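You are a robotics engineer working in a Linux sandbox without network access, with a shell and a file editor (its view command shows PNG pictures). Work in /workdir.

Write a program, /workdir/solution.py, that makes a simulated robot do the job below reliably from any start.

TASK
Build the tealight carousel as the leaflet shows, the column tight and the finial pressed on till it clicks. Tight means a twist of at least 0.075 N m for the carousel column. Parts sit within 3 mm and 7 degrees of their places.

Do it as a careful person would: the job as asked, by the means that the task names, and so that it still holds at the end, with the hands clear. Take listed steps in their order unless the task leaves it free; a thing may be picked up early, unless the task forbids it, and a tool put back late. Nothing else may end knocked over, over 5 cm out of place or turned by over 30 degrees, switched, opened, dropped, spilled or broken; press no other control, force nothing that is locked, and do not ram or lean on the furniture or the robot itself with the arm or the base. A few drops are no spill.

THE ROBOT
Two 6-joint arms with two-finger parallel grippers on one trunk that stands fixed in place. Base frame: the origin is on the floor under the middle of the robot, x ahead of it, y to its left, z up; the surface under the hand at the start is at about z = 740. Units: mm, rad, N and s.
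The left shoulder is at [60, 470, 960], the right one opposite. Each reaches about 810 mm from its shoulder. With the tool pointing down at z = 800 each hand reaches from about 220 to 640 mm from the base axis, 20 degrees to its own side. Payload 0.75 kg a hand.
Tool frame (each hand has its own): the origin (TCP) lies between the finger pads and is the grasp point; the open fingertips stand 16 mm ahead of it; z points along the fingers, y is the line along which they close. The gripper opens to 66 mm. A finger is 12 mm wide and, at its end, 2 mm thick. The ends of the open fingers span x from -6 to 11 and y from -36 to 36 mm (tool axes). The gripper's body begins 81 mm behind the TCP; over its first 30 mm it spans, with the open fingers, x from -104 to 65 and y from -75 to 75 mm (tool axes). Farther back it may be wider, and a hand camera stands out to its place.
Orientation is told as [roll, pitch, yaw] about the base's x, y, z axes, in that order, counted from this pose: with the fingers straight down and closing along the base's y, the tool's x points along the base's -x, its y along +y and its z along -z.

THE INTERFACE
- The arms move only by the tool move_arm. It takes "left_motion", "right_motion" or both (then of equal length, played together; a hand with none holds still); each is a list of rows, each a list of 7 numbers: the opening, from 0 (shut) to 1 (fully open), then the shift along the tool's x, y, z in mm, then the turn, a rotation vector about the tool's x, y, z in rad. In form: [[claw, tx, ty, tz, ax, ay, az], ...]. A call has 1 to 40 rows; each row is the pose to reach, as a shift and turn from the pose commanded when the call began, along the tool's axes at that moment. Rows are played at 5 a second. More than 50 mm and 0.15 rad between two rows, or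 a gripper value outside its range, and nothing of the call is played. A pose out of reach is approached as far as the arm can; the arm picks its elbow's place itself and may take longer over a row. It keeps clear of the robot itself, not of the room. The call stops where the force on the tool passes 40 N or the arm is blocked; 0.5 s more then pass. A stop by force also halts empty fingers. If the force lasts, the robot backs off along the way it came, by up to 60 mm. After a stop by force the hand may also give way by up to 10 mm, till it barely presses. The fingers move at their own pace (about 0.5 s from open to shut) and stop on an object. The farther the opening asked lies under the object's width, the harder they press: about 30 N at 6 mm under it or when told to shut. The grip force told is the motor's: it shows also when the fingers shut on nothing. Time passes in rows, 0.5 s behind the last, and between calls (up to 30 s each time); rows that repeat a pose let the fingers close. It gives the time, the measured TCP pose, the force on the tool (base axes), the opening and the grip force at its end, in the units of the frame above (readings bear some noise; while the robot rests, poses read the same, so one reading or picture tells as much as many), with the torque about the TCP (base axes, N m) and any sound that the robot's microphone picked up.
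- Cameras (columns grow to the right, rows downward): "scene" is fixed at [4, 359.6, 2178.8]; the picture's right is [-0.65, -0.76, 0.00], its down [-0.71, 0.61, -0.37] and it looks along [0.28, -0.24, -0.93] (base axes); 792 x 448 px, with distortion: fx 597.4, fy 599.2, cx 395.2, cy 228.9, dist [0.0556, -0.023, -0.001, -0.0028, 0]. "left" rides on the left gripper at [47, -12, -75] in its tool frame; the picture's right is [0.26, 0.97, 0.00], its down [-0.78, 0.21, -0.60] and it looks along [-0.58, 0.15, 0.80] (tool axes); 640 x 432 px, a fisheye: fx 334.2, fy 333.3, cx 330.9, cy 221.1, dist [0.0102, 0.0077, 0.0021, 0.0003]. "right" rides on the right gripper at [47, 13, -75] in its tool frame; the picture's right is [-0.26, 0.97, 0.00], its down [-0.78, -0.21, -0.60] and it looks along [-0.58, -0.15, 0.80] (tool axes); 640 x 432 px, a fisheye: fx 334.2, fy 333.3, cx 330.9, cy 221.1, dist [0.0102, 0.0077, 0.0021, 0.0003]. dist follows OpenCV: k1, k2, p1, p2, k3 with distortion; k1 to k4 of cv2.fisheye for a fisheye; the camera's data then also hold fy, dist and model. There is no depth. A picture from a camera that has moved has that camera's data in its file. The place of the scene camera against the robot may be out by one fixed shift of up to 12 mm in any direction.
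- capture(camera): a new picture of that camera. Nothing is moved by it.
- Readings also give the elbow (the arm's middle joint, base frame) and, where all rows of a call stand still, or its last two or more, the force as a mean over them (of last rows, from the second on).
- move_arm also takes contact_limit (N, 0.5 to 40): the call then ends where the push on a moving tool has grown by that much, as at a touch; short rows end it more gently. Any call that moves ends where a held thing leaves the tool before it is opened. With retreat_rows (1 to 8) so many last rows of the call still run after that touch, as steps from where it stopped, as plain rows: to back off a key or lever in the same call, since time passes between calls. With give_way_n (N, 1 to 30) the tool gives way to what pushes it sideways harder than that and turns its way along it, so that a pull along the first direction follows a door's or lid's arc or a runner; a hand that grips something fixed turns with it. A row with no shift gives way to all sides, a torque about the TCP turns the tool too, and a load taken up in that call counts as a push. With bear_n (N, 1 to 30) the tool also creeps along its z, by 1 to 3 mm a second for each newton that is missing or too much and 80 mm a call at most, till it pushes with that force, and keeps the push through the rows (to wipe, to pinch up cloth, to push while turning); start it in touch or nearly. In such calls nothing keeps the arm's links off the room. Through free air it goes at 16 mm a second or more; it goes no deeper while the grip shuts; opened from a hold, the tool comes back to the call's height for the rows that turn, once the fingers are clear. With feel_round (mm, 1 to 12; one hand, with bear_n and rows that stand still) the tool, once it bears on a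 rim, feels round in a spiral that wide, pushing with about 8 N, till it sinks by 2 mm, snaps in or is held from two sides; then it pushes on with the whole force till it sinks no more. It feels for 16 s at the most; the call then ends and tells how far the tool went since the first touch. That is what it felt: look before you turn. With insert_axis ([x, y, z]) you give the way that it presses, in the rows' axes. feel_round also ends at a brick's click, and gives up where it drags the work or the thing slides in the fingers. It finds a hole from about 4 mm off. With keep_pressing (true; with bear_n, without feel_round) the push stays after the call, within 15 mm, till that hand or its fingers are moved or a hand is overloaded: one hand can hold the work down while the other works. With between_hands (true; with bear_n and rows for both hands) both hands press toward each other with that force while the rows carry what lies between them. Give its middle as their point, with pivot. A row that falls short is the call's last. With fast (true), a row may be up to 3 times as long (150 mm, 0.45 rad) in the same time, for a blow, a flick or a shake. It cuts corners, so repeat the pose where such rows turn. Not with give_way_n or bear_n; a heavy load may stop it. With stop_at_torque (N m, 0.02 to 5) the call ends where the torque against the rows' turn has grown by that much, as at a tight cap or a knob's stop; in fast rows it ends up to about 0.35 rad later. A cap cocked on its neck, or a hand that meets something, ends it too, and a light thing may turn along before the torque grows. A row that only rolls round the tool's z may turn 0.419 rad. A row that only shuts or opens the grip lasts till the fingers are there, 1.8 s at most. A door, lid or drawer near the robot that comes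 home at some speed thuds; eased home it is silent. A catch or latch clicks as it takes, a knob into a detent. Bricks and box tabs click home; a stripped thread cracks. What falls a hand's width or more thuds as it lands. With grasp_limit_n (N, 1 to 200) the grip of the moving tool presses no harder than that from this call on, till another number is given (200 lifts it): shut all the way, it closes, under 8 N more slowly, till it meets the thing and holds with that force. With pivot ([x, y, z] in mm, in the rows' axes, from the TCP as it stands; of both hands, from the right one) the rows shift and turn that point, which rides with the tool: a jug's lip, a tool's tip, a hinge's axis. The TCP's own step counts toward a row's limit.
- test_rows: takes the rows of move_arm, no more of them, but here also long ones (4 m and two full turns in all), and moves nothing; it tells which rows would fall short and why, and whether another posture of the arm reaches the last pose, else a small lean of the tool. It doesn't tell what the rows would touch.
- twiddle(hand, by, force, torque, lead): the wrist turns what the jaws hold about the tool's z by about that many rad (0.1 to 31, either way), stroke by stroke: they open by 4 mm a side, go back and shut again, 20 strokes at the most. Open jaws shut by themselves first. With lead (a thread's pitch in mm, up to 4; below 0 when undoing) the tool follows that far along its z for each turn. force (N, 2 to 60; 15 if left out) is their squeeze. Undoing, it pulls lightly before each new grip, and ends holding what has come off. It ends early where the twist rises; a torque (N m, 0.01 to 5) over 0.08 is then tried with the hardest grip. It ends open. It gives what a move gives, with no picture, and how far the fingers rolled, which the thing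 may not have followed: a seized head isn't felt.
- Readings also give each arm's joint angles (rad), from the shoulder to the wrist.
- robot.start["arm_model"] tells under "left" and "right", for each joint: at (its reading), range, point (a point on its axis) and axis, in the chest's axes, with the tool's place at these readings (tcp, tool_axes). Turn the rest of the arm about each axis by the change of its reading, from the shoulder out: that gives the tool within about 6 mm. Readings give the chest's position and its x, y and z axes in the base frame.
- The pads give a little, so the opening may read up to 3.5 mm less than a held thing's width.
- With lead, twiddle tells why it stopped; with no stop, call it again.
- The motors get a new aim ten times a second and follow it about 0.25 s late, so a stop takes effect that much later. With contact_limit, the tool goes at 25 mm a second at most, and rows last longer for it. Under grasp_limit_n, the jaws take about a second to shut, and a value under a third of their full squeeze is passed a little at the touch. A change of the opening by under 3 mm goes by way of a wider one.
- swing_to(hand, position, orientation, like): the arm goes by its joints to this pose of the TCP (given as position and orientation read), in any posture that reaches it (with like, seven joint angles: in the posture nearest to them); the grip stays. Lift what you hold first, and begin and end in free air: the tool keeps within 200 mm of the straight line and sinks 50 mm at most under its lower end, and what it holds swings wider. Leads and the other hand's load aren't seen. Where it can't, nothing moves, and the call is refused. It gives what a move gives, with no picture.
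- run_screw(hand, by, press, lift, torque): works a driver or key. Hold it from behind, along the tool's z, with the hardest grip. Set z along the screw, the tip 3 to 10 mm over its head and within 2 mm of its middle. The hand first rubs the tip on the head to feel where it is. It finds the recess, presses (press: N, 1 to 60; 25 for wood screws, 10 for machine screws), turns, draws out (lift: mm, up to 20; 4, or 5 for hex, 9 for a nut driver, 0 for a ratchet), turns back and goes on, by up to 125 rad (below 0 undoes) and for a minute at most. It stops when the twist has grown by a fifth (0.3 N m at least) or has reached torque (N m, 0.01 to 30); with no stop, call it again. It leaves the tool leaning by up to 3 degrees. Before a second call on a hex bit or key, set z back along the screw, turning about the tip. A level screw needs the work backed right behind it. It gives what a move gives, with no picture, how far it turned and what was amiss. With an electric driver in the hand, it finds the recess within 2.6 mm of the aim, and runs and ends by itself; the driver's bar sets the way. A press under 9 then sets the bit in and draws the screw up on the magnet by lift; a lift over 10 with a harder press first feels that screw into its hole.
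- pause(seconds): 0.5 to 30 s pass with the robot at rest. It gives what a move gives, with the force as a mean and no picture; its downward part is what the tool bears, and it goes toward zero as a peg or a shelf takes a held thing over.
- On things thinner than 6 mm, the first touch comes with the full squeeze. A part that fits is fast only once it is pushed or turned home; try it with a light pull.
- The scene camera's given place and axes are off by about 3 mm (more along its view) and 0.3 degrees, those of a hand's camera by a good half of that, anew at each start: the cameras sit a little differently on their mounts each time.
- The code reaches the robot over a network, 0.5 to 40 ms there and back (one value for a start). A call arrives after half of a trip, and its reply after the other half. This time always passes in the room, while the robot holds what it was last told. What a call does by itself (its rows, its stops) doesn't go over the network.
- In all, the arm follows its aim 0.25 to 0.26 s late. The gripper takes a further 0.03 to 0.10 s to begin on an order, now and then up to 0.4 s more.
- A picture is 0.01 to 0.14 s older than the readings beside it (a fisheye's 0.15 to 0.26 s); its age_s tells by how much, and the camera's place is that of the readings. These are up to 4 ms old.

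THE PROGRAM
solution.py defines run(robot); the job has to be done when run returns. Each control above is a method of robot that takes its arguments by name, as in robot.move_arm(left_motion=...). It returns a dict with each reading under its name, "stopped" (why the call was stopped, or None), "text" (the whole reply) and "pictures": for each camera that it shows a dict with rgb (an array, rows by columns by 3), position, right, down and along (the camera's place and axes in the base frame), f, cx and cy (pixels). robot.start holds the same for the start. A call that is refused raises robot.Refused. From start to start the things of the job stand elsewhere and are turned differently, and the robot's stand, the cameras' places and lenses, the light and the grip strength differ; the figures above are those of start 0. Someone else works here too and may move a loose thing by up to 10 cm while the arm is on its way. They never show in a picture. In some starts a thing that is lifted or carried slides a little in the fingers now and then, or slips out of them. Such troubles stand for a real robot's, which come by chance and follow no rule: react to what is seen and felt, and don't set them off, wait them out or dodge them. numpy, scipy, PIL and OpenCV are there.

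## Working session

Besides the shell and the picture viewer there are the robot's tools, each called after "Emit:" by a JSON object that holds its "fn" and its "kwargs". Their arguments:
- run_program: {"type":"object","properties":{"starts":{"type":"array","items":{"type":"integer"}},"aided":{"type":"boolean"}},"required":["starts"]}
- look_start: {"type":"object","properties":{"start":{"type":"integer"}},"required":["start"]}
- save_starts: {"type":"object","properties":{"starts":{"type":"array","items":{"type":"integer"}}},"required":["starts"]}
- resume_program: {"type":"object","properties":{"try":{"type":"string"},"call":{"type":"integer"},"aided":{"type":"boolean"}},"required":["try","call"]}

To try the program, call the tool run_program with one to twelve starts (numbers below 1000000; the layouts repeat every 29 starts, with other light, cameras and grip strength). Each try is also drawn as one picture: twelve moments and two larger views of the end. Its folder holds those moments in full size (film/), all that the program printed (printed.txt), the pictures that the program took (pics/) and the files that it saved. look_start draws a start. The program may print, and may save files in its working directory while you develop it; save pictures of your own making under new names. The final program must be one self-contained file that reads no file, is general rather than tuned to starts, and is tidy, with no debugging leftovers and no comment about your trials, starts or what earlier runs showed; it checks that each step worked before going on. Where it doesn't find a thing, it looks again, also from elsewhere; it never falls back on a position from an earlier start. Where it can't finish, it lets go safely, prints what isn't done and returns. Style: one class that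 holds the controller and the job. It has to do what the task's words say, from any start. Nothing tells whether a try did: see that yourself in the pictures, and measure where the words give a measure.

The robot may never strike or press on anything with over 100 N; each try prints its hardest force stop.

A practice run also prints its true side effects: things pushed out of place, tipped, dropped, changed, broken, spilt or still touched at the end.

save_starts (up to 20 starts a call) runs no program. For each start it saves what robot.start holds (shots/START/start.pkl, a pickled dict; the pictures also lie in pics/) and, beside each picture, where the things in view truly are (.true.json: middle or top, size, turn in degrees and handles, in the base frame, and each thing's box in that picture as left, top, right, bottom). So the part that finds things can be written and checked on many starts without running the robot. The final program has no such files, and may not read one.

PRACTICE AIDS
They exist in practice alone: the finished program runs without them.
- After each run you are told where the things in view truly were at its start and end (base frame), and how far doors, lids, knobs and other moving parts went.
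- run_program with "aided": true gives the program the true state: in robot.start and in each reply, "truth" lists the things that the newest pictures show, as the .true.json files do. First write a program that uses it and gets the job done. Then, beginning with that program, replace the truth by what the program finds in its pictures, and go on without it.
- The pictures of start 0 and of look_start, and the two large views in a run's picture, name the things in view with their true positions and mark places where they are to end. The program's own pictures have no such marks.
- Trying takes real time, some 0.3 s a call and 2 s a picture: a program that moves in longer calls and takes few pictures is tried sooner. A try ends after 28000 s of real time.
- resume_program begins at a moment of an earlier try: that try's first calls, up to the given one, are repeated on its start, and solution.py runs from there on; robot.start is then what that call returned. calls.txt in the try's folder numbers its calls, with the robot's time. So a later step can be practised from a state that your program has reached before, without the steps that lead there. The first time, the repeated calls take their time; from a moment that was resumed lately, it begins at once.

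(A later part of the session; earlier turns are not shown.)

View /workdir/v/a.png

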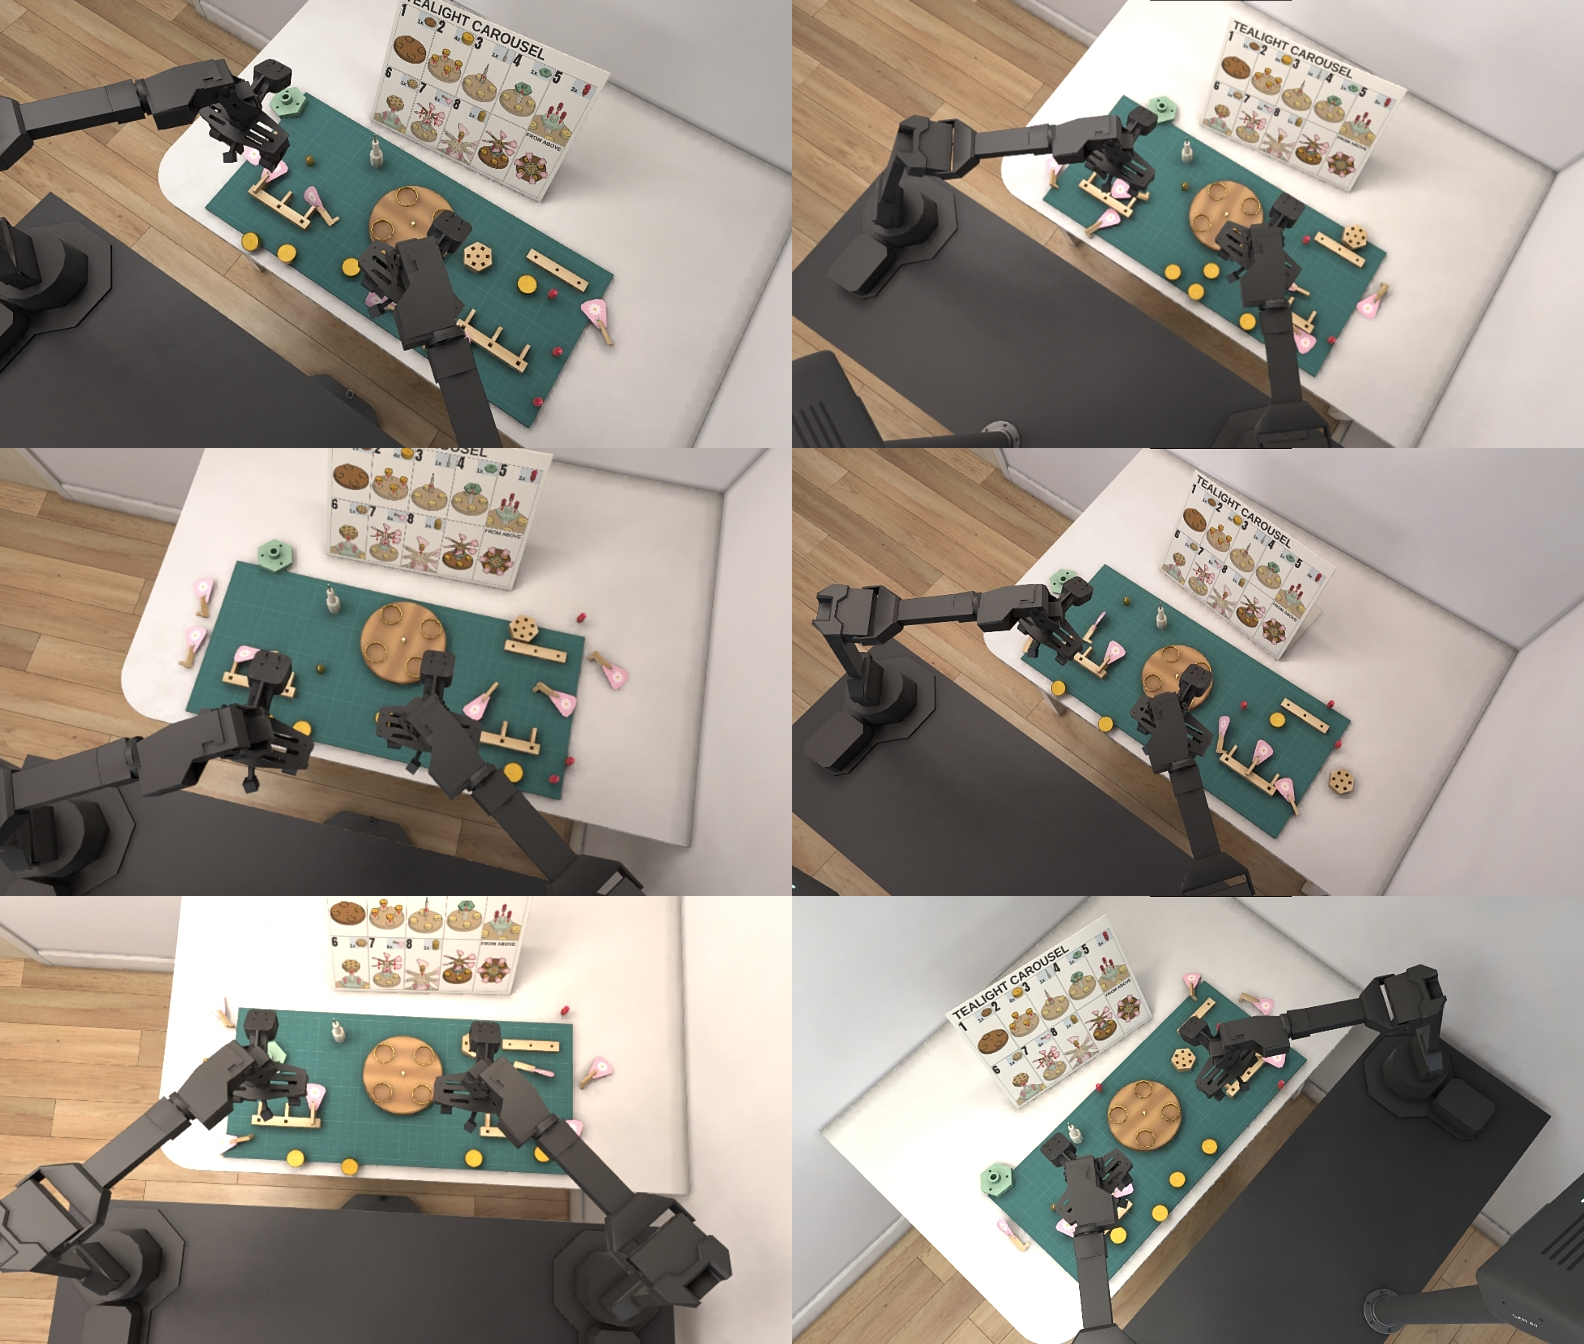

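View /workdir/v/b.png

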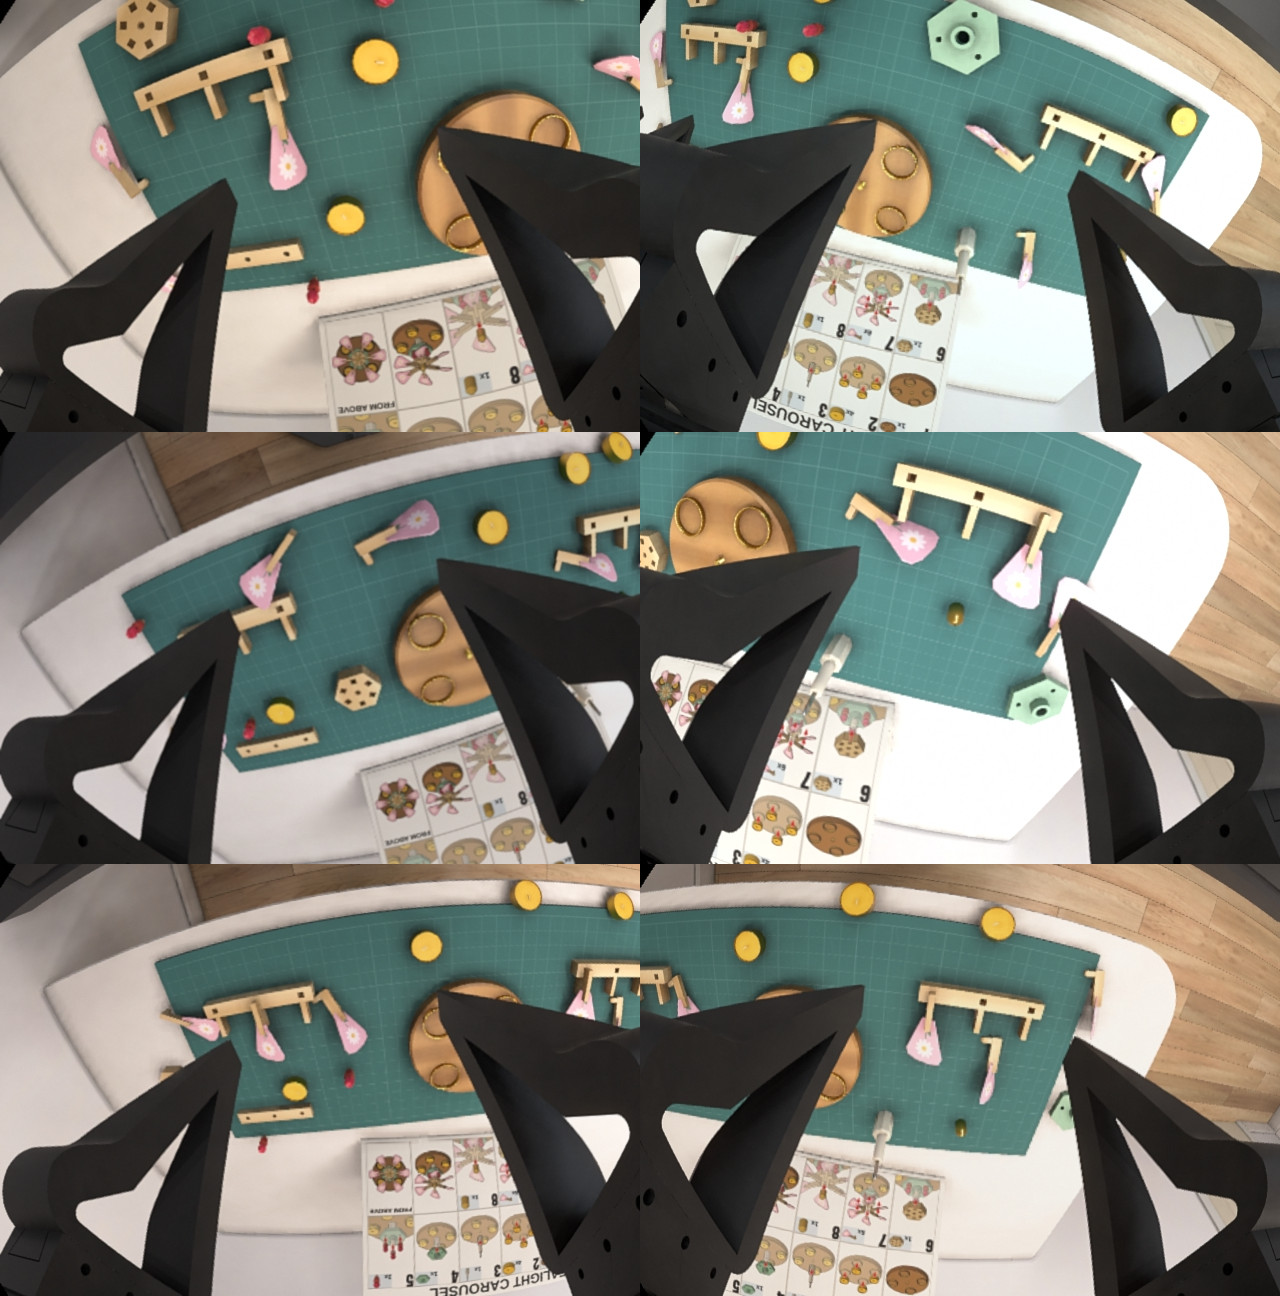

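```bash
cd /workdir; cat > solution.py <<'EOF'
import numpy as np, time, os, pickle, sys
from scipy.spatial.transform import Rotation as Rot
R0=np.diag([-1.,1,-1])
def pose(r,h):
    T=np.eye(4); T[:3,:3]=Rot.from_euler('xyz',r[h+'_orientation']).as_matrix()@R0; T[:3,3]=r[h+'_position']; return T
def mk(p,rpy):
    T=np.eye(4); T[:3,:3]=Rot.from_euler('xyz',rpy).as_matrix()@R0; T[:3,3]=p; return T
def run(robot):
    print(os.getcwd(), os.cpu_count(), [a for a in dir(robot) if not a.startswith('_')])
    r=robot.start
    cmd={h:pose(r,h) for h in ('left','right')}
    log=[]
    def go(h,T,g=1.0,hold=0,**kw):
        D=np.linalg.inv(cmd[h])@T
        rv=Rot.from_matrix(D[:3,:3]).as_rotvec()
        n=int(max(1,np.ceil(np.linalg.norm(D[:3,3])/30),np.ceil(np.linalg.norm(rv)/0.12)))
        rows=[[g,*(D[:3,3]*(i+1)/n),*(rv*(i+1)/n)] for i in range(n)]
        rows+= [rows[-1]]*hold
        t=time.time()
        r=robot.move_arm(**{h+'_motion':[[float(x) for x in w] for w in rows]},**kw)
        cmd[h]=T
        E=pose(r,h)
        print('go',h,T[:3,3],'err',np.round(E[:3,3]-T[:3,3],1),np.round(np.degrees(Rot.from_matrix(E[:3,:3]@T[:3,:3].T).as_rotvec()),2),'F',r[h+'_contact_force'],'pics',list(r.get('pictures',{})),'t',r['time_s'],'real',round(time.time()-t,2))
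        return r
    def cap(c):
        t=time.time()
        r=robot.capture(camera=c)
        print('cap',c,list(r.keys()),round(time.time()-t,2))
        log.append(r)
        return r
    r=go('right',mk([450,-175,900],[0,0,0])); print(r['text'])
    r=cap('right'); print(r['text']); print(r.get('truth'))
    r=go('right',mk([456,-175,830],[0,0,0])); cap('right')
    r=go('right',mk([456,-175,830],[0,0,0])); 
    r=go('right',mk([456,-175,800],[0,0,0])); cap('right')
    r=go('right',mk([456,-175,830],[0,0,0]))
    r=go('right',mk([456,-175,830],[0,0,1.2])); cap('right')
    r=go('right',mk([456,-175,830],[0,0,-1.2])); cap('right')
    r=go('right',mk([564,-160,820],[0,0,0])); cap('right')
    r=go('right',mk([509,-19,840],[0,0,0])); cap('right')
    r=go('right',mk([305,-220,830],[0,0,0])); cap('right')
    for d in (1,1,1,1,1,1,-1,-1,-1,-1,-1,-1):
        T=cmd['right'].copy(); T[0,3]+=d; go('right',T)
    for d in (1,1,1,1,1,1,-1,-1,-1,-1,-1,-1):
        T=cmd['right'].copy(); T[2,3]+=d; go('right',T)
    r=go('left',mk([293,264,830],[0,0,0])); cap('left')
    r=go('left',mk([405,255,830],[0,0,0])); cap('left')
    r=go('left',mk([405,255,930],[0,0,0]))
    r=go('left',mk([560,130,930],[0,0,0])); cap('left')
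    print(robot.test_rows(left_motion=[[1,0,0,50,0,0,0],[1,0,0,50,0,1.5,0],[1,0,0,50,0,-1.5,0],[1,500,0,50,0,0,0]]))
    pickle.dump(log,open('log.pkl','wb'))
EOF
```

```text
(no output)
```

Emit:
{"fn": "run_program", "kwargs": {"starts": [0], "aided": true}}

```text
start 0: the program ran to its end; ended at 43 s after 50 calls; force stops 0; side effects: none; picture: runs/004_start0/film.png
truly, at the start (base frame, mm): beeswax tealight middle [293.0, 33.0, 756.0], turned 152.0 degrees; beeswax tealight middle [282.0, 170.0, 756.0], turned 135.0 degrees; beeswax tealight middle [322.0, -122.0, 756.0], turned -161.0 degrees; beeswax tealight middle [315.0, -302.0, 756.0], turned -165.0 degrees; carousel base middle [509.0, -19.0, 764.0], turned 175.0 degrees; green deck middle [293.0, 264.0, 761.0], turned -4.0 degrees; wooden tulip middle [527.0, -213.0, 767.0], turned -109.0 degrees; wooden tulip middle [299.0, -246.0, 767.0], turned 76.0 degrees; wooden tulip middle [312.0, -192.0, 767.0], turned -148.0 degrees; vane hub middle [564.0, -160.0, 758.0], turned -90.0 degrees; card vane middle [370.0, 420.0, 747.0], turned 138.0 degrees; card vane middle [405.0, 255.0, 769.0], turned 0.0 degrees; card vane middle [542.0, 413.0, 754.0], turned -13.0 degrees; card vane middle [456.0, -175.0, 762.0], turned -95.0 degrees; card vane middle [645.0, -360.0, 758.0], turned -86.0 degrees; card vane middle [517.0, -369.0, 752.0], turned -67.0 degrees
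truly, at the end (base frame, mm): beeswax tealight middle [293.0, 33.0, 756.0], turned 152.0 degrees; beeswax tealight middle [282.0, 170.0, 756.0], turned 135.0 degrees; beeswax tealight middle [322.0, -122.0, 756.0], turned -161.0 degrees; beeswax tealight middle [315.0, -302.0, 756.0], turned -165.0 degrees; carousel base middle [509.0, -19.0, 764.0], turned 175.0 degrees; green deck middle [293.0, 264.0, 761.0], turned -4.0 degrees; wooden tulip middle [527.0, -213.0, 767.0], turned -109.0 degrees; wooden tulip middle [299.0, -246.0, 767.0], turned 76.0 degrees; wooden tulip middle [312.0, -192.0, 767.0], turned -148.0 degrees; vane hub middle [564.0, -160.0, 758.0], turned -90.0 degrees; card vane middle [370.0, 420.0, 747.0], turned 138.0 degrees; card vane middle [405.0, 255.0, 769.0], turned 0.0 degrees; card vane middle [542.0, 413.0, 754.0], turned -13.0 degrees; card vane middle [456.0, -175.0, 762.0], turned -94.0 degrees; card vane middle [645.0, -360.0, 758.0], turned -86.0 degrees; card vane middle [517.0, -369.0, 752.0], turned -67.0 degrees
re of the arm reaches the last pose)', 'left hand would fall short': 'row 2, 3 (row 2: the arm is stretched; short by 0.0 mm and 1.414 rad; another posture of the arm reaches the last pose)', 'truth': [{'name': 'beeswax tealight', 'centre': [293.0, 33.0, 756.0], 'size': [38.0, 38.0, 17.0], 'yaw': 152.0, 'tilt': 0, 'foot_top_z': [748.0, 765.0]}, {'name': 'beeswax tealight', 'centre': [282.0, 170.0, 756.0], 'size': [38.0, 38.0, 17.0], 'yaw': 135.0, 'tilt': 0, 'foot_top_z': [748.0, 765.0]}, {'name': 'beeswax tealight', 'centre': [322.0, -122.0, 756.0], 'size': [38.0, 38.0, 17.0], 'yaw': -161.0, 'tilt': 0, 'foot_top_z': [748.0, 765.0]}, {'name': 'beeswax tealight', 'centre': [315.0, -302.0, 756.0], 'size': [38.0, 38.0,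 17.0], 'yaw': -165.0, 'tilt': 0, 'foot_top_z': [748.0, 765.0]}, {'name': 'carousel base', 'centre': [509.0, -19.0, 764.0], 'size': [180.0, 180.0, 33.0], 'yaw': 175.0, 'tilt': 0, 'foot_top_z': [748.0, 781.0]}, {'name': 'green deck', 'centre': [293.0, 264.0, 761.0], 'size': [74.0, 85.0, 26.0], 'yaw': -4.0, 'tilt': 0, 'foot_top_z': [748.0, 774.0]}, {'name': 'wooden tulip', 'centre': [527.0, -213.0, 767.0], 'size': [15.0, 15.0, 39.0], 'yaw': -109.0, 'tilt': 0, 'foot_top_z': [748.0, 787.0]}, {'name': 'wooden tulip', 'centre': [299.0, -246.0, 767.0], 'size': [15.0, 15.0, 39.0], 'yaw': 76.0, 'tilt': 0, 'foot_top_z': [748.0, 787.0]}, {'name': 'wooden tulip', 'centre': [312.0, -192.0, 767.0], 'size': [15.0, 15.0, 39.0], 'yaw': -148.0, 'tilt': 0, 'foot_top_z': [748.0, 787.0]}, {'name': 'vane hub', 'centre': [564.0, -160.0, 758.0], 'size': [54.0, 62.0, 20.0], 'yaw': -90.0, 'tilt': 0, 'foot_top_z': [748.0, 768.0]}, {'name': 'card vane', 'centre': [370.0, 420.0, 747.0], 'size': [91.0, 45.0, 33.0], 'yaw': 138.0, 'tilt': 34, 'foot_top_z': [712.0, 782.0]}, {'name': 'card vane', 'centre': [405.0, 255.0, 769.0], 'size': [91.0, 45.0, 33.0], 'yaw': 0.0, 'tilt': 0, 'foot_top_z': [752.0, 785.0]}, {'name': 'card vane', 'centre': [542.0, 413.0, 754.0], 'size': [91.0, 45.0, 33.0], 'yaw': -13.0, 'tilt': 88, 'foot_top_z': [721.0, 786.0]}, {'name': 'card vane', 'centre': [456.0, -175.0, 762.0], 'size': [91.0, 45.0, 33.0], 'yaw': -94.0, 'tilt': 88, 'foot_top_z': [729.0, 794.0]}, {'name': 'card vane', 'centre': [645.0, -360.0, 758.0], 'size': [91.0, 45.0, 33.0], 'yaw': -86.0, 'tilt': 110, 'foot_top_z': [721.0, 795.0]}, {'name': 'card vane', 'centre': [517.0, -369.0, 752.0], 'size': [91.0, 45.0, 33.0], 'yaw': -67.0, 'tilt': 27, 'foot_top_z': [716.0, 788.0]}], 'pictures': {}}
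```

```bash
cd /workdir; ls runs/004_start0 runs/004_start0/pics | head -50; cut -c1-420 runs/004_start0/printed.txt | head -120; head -5 runs/004_start0/calls.txt | cut -c1-300
```

```text
runs/004_start0:
calls.txt
film
film.png
log.pkl
pics
printed.txt
solution.py

runs/004_start0/pics:
000_left.json
000_left.png
000_right.json
000_right.png
000_scene.json
000_scene.png
002_right.json
002_right.png
004_right.json
004_right.png
007_right.json
007_right.png
011_right.json
011_right.png
014_right.json
014_right.png
016_right.json
016_right.png
018_right.json
018_right.png
021_right.json
021_right.png
050_left.json
050_left.png
053_left.json
053_left.png
056_left.json
056_left.png
/workdir/runs/004_start0 2 ['Refused', 'start']
go right [ 450. -175.  900.] err [-2.4 -0.1  1. ] [ 0.11  0.29 -0.  ] F [-5.7, -4.7, -0.6] pics [] t 1.8 real 1.75
time_s: 1.8
left_position: [299.0, 191.0, 1094.7]
left_orientation: [0.021, 0.014, -0.002]
left_contact_force: [-1.4, 2.3, -1.7]
left_wrist_torque: [-0.07, 0.01, -0.02]
left_gripper_width: 66.1
left_grasp_force: 0.1
left_joint angles: [0.864, 0.051, 0.0, 1.395, -0.002, 1.721, 0.86]
left_elbow: [111.5, 413.3, 1256.3]
right_position: [447.6, -175.1, 901.0]
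right_orientation: [0.002, 0.005, 0.0]
right_contact_force: [-5.7, -4.7, -0.6]
right_wrist_torque: [-0.08, 0.05, -0.08]
right_gripper_width: 66.0
right_grasp_force: 0.1
right_joint angles: [0.649, 0.522, 0.0, 1.351, 0.005, 1.271, 0.648]
right_elbow: [221.4, -348.0, 1186.8]
right joints allow a turn about the tool's z of: [2.269, -3.665]
chest position: [0.1, 0.1, 959.9]
chest axes: [[1.0, 0.0, 0.0], [0.0, 1.0, 0.0], [0.0, 0.0, 1.0]]
cap right ['stopped', 'text', 'taken', 'truth', 'pictures'] 1.11
taken
[{'name': 'beeswax tealight', 'centre': [293.0, 33.0, 756.0], 'size': [38.0, 38.0, 17.0], 'yaw': 152.0, 'tilt': 0, 'foot_top_z': [748.0, 765.0]}, {'name': 'beeswax tealight', 'centre': [282.0, 170.0, 756.0], 'size': [38.0, 38.0, 17.0], 'yaw': 135.0, 'tilt': 0, 'foot_top_z': [748.0, 765.0]}, {'name': 'beeswax tealight', 'centre': [322.0, -122.0, 756.0], 'size': [38.0, 38.0, 17.0], 'yaw': -161.0, 'tilt': 0, 'foot_top_z
go right [ 456. -175.  830.] err [0.1 3.9 5.3] [ 0.63 -0.29  0.23] F [0.6, 0.8, 2.0] pics [] t 3.0 real 1.31
cap right ['stopped', 'text', 'taken', 'truth', 'pictures'] 1.5
go right [ 456. -175.  830.] err [0.2 3.9 4.9] [ 0.69 -0.4   0.23] F [0.3, 0.5, 2.2] pics [] t 3.7 real 0.59
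go right [ 456. -175.  800.] err [0.9 4.8 5.7] [ 0.69 -0.4   0.23] F [-0.2, 0.7, 2.0] pics [] t 4.4 real 0.63
cap right ['stopped', 'text', 'taken', 'truth', 'pictures'] 1.0
go right [ 456. -175.  830.] err [ -5.2  -0.2 -11.6] [-0.52  1.2   0.18] F [0.2, 0.0, -2.9] pics [] t 5.2 real 1.23
go right [ 456. -175.  830.] err [-4.4  0.4 -8.1] [-0.5   1.24 -0.18] F [-0.9, 0.0, -1.6] pics [] t 7.7 real 2.99
cap right ['stopped', 'text', 'taken', 'truth', 'pictures'] 1.18
go right [ 456. -175.  830.] err [-2.9  0.9 -7.2] [-0.36  0.91  0.69] F [1.3, 0.2, -2.5] pics [] t 12.4 real 3.91
cap right ['stopped', 'text', 'taken', 'truth', 'pictures'] 1.4
go right [ 564. -160.  820.] err [-2.3  3.8  0. ] [ 0.29  0.29 -0.17] F [-9.3, -6.5, 0.5] pics [] t 15.1 real 2.4
cap right ['stopped', 'text', 'taken', 'truth', 'pictures'] 1.08
go right [509. -19. 840.] err [ 37.7 -97.2 -13.9] [0.29 0.23 0.4 ] F [-5.2, -4.1, 0.1] pics [] t 16.0 real 0.83
cap right ['stopped', 'text', 'taken', 'truth', 'pictures'] 0.98
go right [ 305. -220.  830.] err [ 38.3 -96.2 -16.3] [ 0.4   0.23 -0.12] F [4.2, 2.3, -2.1] pics [] t 18.7 real 2.34
cap right ['stopped', 'text', 'taken', 'truth', 'pictures'] 1.48
go right [ 306. -220.  830.] err [ 36.8 -96.5 -16.5] [ 0.46  0.11 -0.  ] F [3.3, 2.4, -3.3] pics [] t 19.4 real 0.83
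go right [ 307. -220.  830.] err [ 36.  -96.9 -16.2] [ 0.46  0.11 -0.  ] F [1.2, 2.0, -0.7] pics [] t 20.1 real 0.69
go right [ 308. -220.  830.] err [ 35.1 -97.1 -16.1] [ 0.46  0.11 -0.  ] F [-0.1, 0.1, -1.4] pics [] t 20.9 real 0.61
go right [ 309. -220.  830.] err [ 34.9 -98.5 -16. ] [ 0.4   0.23 -0.12] F [-1.0, 0.0, -1.4] pics [] t 21.6 real 0.58
go right [ 310. -220.  830.] err [ 34.3 -98.3 -15.6] [ 0.46  0.11 -0.12] F [-3.0, -0.8, -0.7] pics [] t 22.3 real 0.62
go right [ 311. -220.  830.] err [ 34.2 -97.6 -15.3] [ 0.52 -0.   -0.11] F [-3.5, -1.2, 0.1] pics [] t 23.0 real 0.73
go right [ 310. -220.  830.] err [ 35.8 -97.6 -14.7] [ 0.63 -0.   -0.11] F [-2.4, 0.3, -1.3] pics [] t 23.7 real 0.62
go right [ 309. -220.  830.] err [ 37.1 -97.4 -14.6] [ 0.63 -0.12 -0.11] F [0.9, 0.2, 0.2] pics [] t 24.4 real 0.9
go right [ 308. -220.  830.] err [ 38.1 -97.5 -14.6] [ 0.63 -0.12 -0.11] F [3.1, 0.6, -1.2] pics [] t 25.2 real 0.54
go right [ 307. -220.  830.] err [ 39.  -97.5 -14.7] [ 0.63 -0.12 -0.11] F [4.1, 2.5, -1.5] pics [] t 25.9 real 0.65
go right [ 306. -220.  830.] err [ 38.3 -98.2 -15.6] [ 0.52  0.11 -0.12] F [4.4, 1.1, -2.6] pics [] t 26.6 real 0.68
go right [ 305. -220.  830.] err [ 38.7 -98.4 -16.3] [ 0.52  0.11 -0.12] F [4.3, 2.3, -2.2] pics [] t 27.3 real 0.45
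go right [ 305. -220.  831.] err [ 38.5 -98.4 -16.9] [ 0.52  0.11 -0.12] F [4.4, 1.6, -2.9] pics [] t 28.1 real 0.78
go right [ 305. -220.  832.] err [ 38.3 -98.7 -16.6] [ 0.52  0.11 -0.12] F [4.3, 1.4, -3.2] pics [] t 28.8 real 0.75
go right [ 305. -220.  833.] err [ 38.2 -98.7 -17.5] [ 0.52  0.11 -0.12] F [3.6, 1.6, -3.2] pics [] t 29.5 real 0.83
go right [ 305. -220.  834.] err [ 37.7 -98.9 -17.4] [ 0.52  0.11 -0.12] F [3.0, 1.3, -2.6] pics [] t 30.2 real 0.68
go right [ 305. -220.  835.] err [ 37.3 -98.9 -17.7] [ 0.4   0.29 -0.12] F [3.0, 0.9, -3.8] pics [] t 30.9 real 0.69
go right [ 305. -220.  836.] err [ 37.4 -99.2 -17.5] [ 0.4   0.17 -0.12] F [3.5, 1.0, -2.1] pics [] t 31.6 real 0.7
go right [ 305. -220.  835.] err [ 37.4 -99.2 -16.1] [ 0.4   0.17 -0.12] F [4.0, 0.7, -2.6] pics [] t 32.4 real 0.66
go right [ 305. -220.  834.] err [ 37.9 -98.9 -15. ] [ 0.52 -0.   -0.11] F [1.8, 0.6, -1.5] pics [] t 33.1 real 0.61
go right [ 305. -220.  833.] err [ 38.1 -98.5 -14. ] [ 0.57 -0.12 -0.11] F [0.8, 0.2, -0.2] pics [] t 33.8 real 0.66
go right [ 305. -220.  832.] err [ 38.7 -98.2 -13.1] [ 0.69 -0.29 -0.11] F [0.9, 1.0, 0.8] pics [] t 34.5 real 1.09
go right [ 305. -220.  831.] err [ 39.1 -98.  -12.2] [ 0.8  -0.4  -0.11] F [-0.9, -0.1, 1.4] pics [] t 35.2 real 0.58
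go right [ 305. -220.  830.] err [ 39.8 -97.6 -11.1] [ 0.92 -0.63 -0.11] F [-1.2, -0.1, 1.6] pics [] t 35.9 real 0.67
go left [293. 264. 830.] err [ 1.3 -4.7  5.6] [-0.52 -0.69 -0.23] F [0.0, -1.2, 2.3] pics [] t 38.5 real 2.54
cap left ['stopped', 'text', 'taken', 'truth', 'pictures'] 1.23
go left [405. 255. 830.] err [-3.7 -1.5  0.5] [ 0.    0.   -0.23] F [-4.8, 2.2, -0.8] pics [] t 39.8 real 1.27
cap left ['stopped', 'text', 'taken', 'truth', 'pictures'] 1.44
go left [405. 255. 930.] err [-3.5 -1.3 -9.3] [ 0.63  1.03 -0.18] F [-1.6, -0.4, -3.3] pics [] t 41.1 real 1.28
go left [560. 130. 930.] err [-16.6  15.9   5.2] [-0.52 -0.52 -0.12] F [-1.0, 1.5, 1.6] pics [] t 43.1 real 1.68
cap left ['stopped', 'text', 'taken', 'truth', 'pictures'] 1.21
{'stopped': None, 'text': 'left hand would fall short: row 2, 3 (row 2: the arm is stretched; short by 0.0 mm and 1.414 rad; another posture of the arm reaches the last pose)', 'left hand would fall short': 'row 2, 3 (row 2: the arm is stretched; short by 0.0 mm and 1.414 rad; another posture of the arm reaches the last pose)', 'truth': [{'name': 'beeswax tealight', 'centre': [293.0, 33.0, 756.0], 'size': [38.0, 38.0
1 1.8 s move_arm
2 1.8 s capture
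3 3.0 s move_arm
4 3.0 s capture
5 3.7 s move_arm
```

```bash
cd /workdir; cat > mont.py <<'EOF'
import sys,cv2,numpy as np,glob
def mont(files,out='v/a.png',cols=2,scale=1.0,crop=None,label=True):
    ims=[]
    for f in files:
        im=cv2.imread(f) if isinstance(f,str) else f
        if crop: im=im[crop[1]:crop[3],crop[0]:crop[2]]
        if scale!=1: im=cv2.resize(im,None,fx=scale,fy=scale,interpolation=cv2.INTER_CUBIC if scale>1 else cv2.INTER_AREA)
        im=im.copy()
        if label and isinstance(f,str): cv2.putText(im,f.split('/')[-1][:-4],(4,14),0,0.5,(0,255,255),1)
        ims.append(im)
    H=max(i.shape[0] for i in ims);W=max(i.shape[1] for i in ims)
    ims=[cv2.copyMakeBorder(i,0,H-i.shape[0],0,W-i.shape[1],cv2.BORDER_CONSTANT) for i in ims]
    while len(ims)%cols: ims.append(np.zeros_like(ims[0]))
    cv2.imwrite(out,np.vstack([np.hstack(ims[i:i+cols]) for i in range(0,len(ims),cols)]))
if __name__=='__main__':
    d=sys.argv[1]; cols=int(sys.argv[2]); sc=float(sys.argv[3])
    fs=[]
    for n in sys.argv[4:]: fs+=sorted(glob.glob(f'{d}/pics/{n}*.png'))
    mont(fs,cols=cols,scale=sc)
EOF
python3 mont.py runs/004_start0 3 1 004 007 011 014 016 021 050 053 056
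```

```text
(no output)
```

View /workdir/v/a.png

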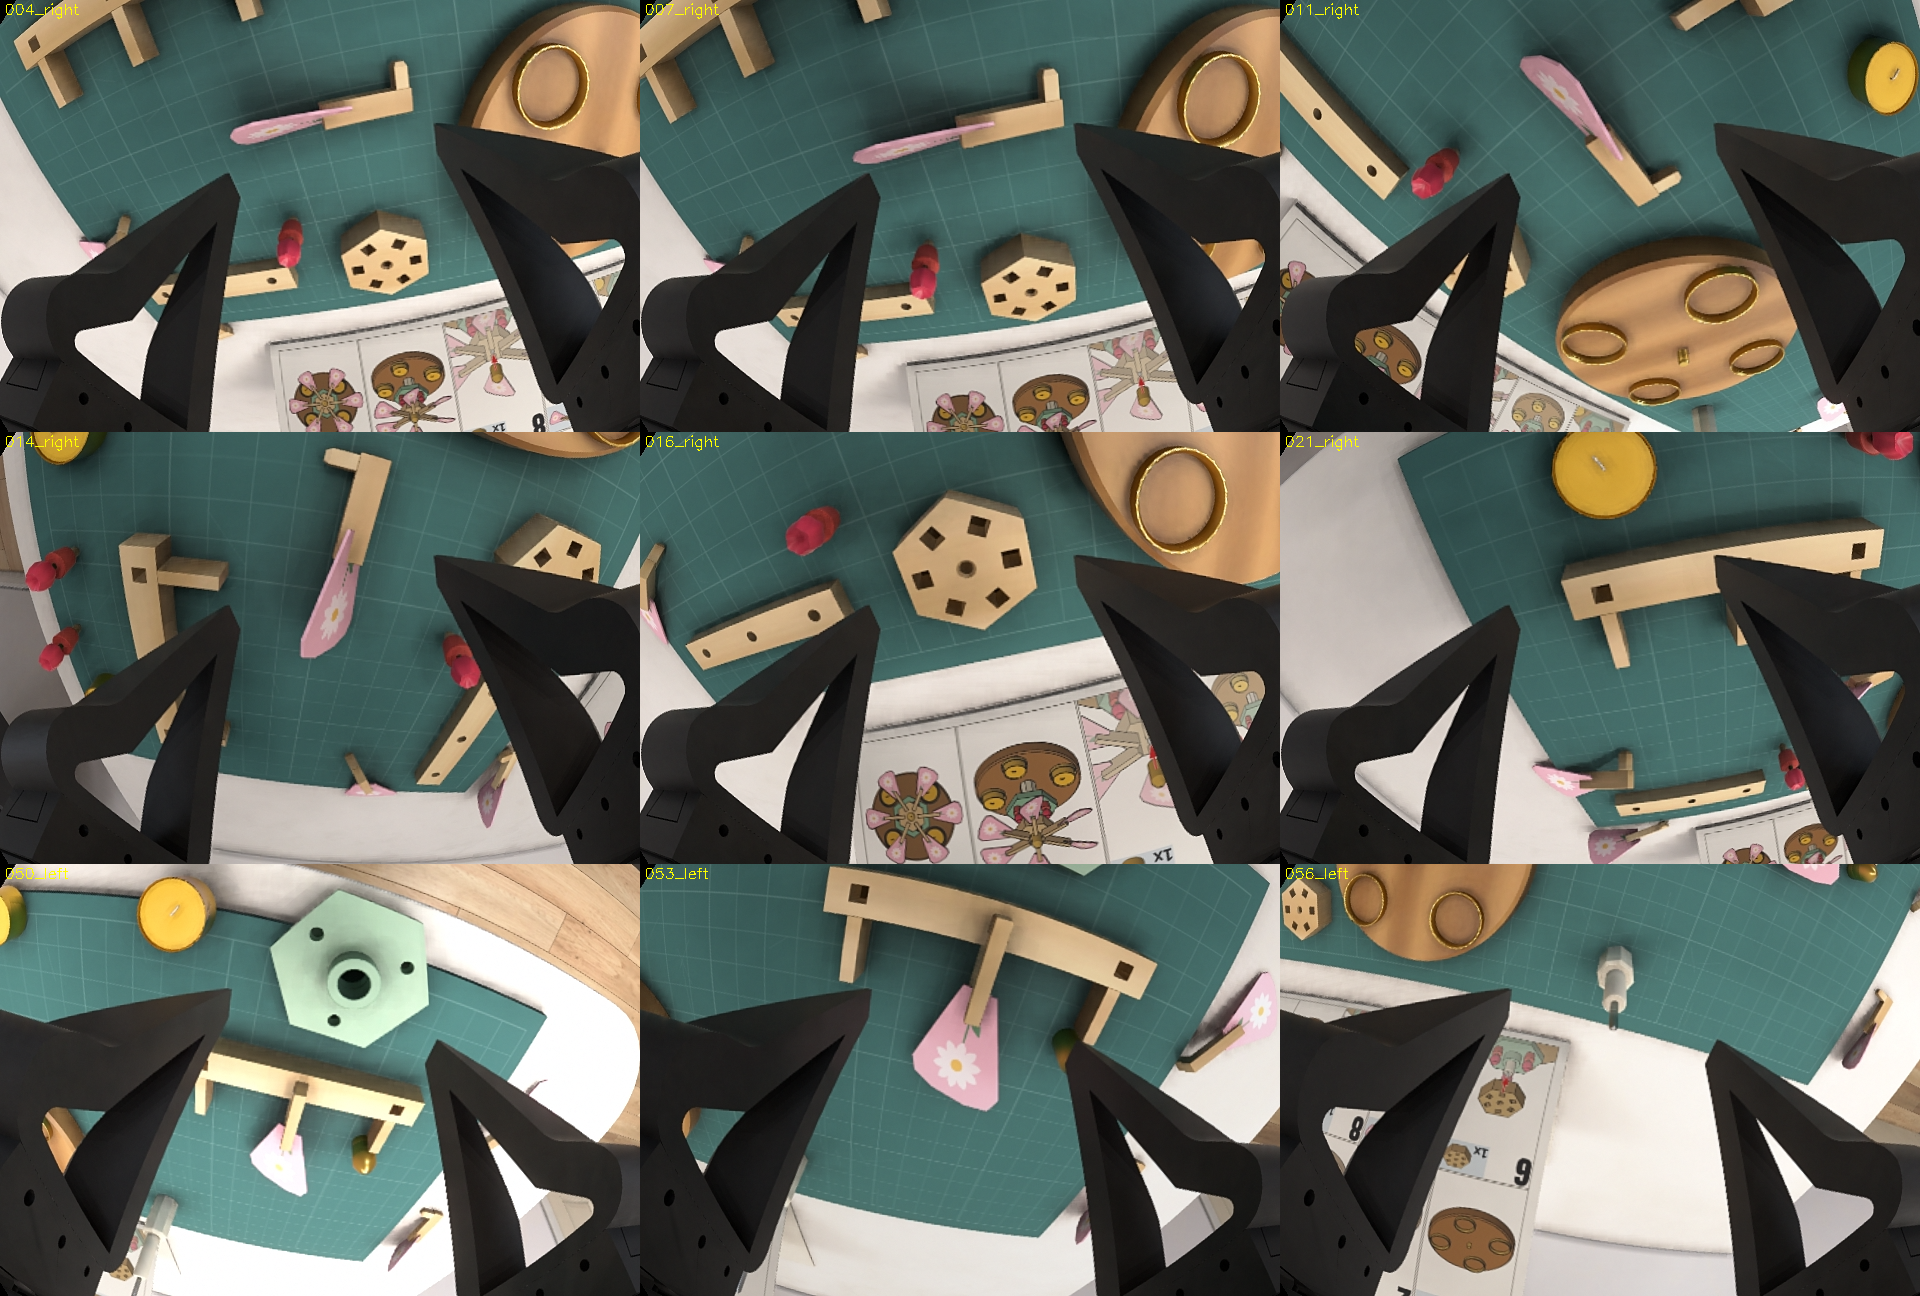

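```bash
cd /workdir; cat > dev.py <<'EOF'
import numpy as np, cv2, json, pickle, glob
from scipy.spatial.transform import Rotation as Rot
np.set_printoptions(precision=2,suppress=True,linewidth=170)
def load(f):
    f=f.replace('.png','')
    p=json.load(open(f+'.json')); p['rgb']=cv2.imread(f+'.png')[:,:,::-1].copy(); return p
def camT(p):
    T=np.eye(4); R=np.array([p['right'],p['down'],p['along']],float).T
    u,_,vt=np.linalg.svd(R); T[:3,:3]=u@vt; T[:3,3]=p['position']; return T
def proj(p,Pc):
    x,y,z=Pc[...,0],Pc[...,1],Pc[...,2]; k=p['dist']
    if p['model']=='fisheye':
        r=np.hypot(x,y)+1e-9; t=np.arctan2(r,z); t2=t*t
        d=t*(1+t2*(k[0]+t2*(k[1]+t2*(k[2]+t2*k[3]))))/r
        return np.stack([p['f']*x*d+p['cx'],p['fy']*y*d+p['cy']],-1)
    a,b=x/z,y/z; r2=a*a+b*b; g=1+r2*(k[0]+r2*(k[1]+r2*k[4]))
    return np.stack([p['f']*(a*g+2*k[2]*a*b+k[3]*(r2+2*a*a))+p['cx'],p['fy']*(b*g+k[2]*(r2+2*b*b)+2*k[3]*a*b)+p['cy']],-1)
def projw(p,T,P): return proj(p,(np.asarray(P,float)-T[:3,3])@T[:3,:3])
def rect(p,T,x0,x1,y0,y1,z=748,s=2):
    X,Y=np.meshgrid(np.arange(x1,x0,-1/s),np.arange(y1,y0,-1/s),indexing='ij')
    P=np.stack([X,Y,np.full_like(X,z)],-1); Pc=(P-T[:3,3])@T[:3,:3]
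    uv=proj(p,Pc).astype(np.float32); uv[Pc[...,2]<=0]=-1
    return cv2.remap(p['rgb'],uv[...,0],uv[...,1],cv2.INTER_CUBIC)
def save(f,rgb): cv2.imwrite(f,np.ascontiguousarray(rgb[:,:,::-1]))
EOF
python3 -c "
from dev import *
a=load('shots/5/pics/000_right'); b=load('shots/5/pics/000_left'); c=load('shots/5/pics/000_scene')
ims=[rect(p,camT(p),240,700,-500,450,s=1.3) for p in (a,c)]
p=load('runs/004_start0/pics/014_right'); im=rect(p,camT(p),300,640,-420,-40,s=3)
g=cv2.cvtColor(im,cv2.COLOR_RGB2GRAY).astype(np.float32); g=np.clip(128+8*(g-cv2.GaussianBlur(g,(0,0),5)),0,255).astype(np.uint8)
save('v/a.png',np.vstack(ims)); cv2.imwrite('v/b.png',g)
"
```

```text
(no output)
```

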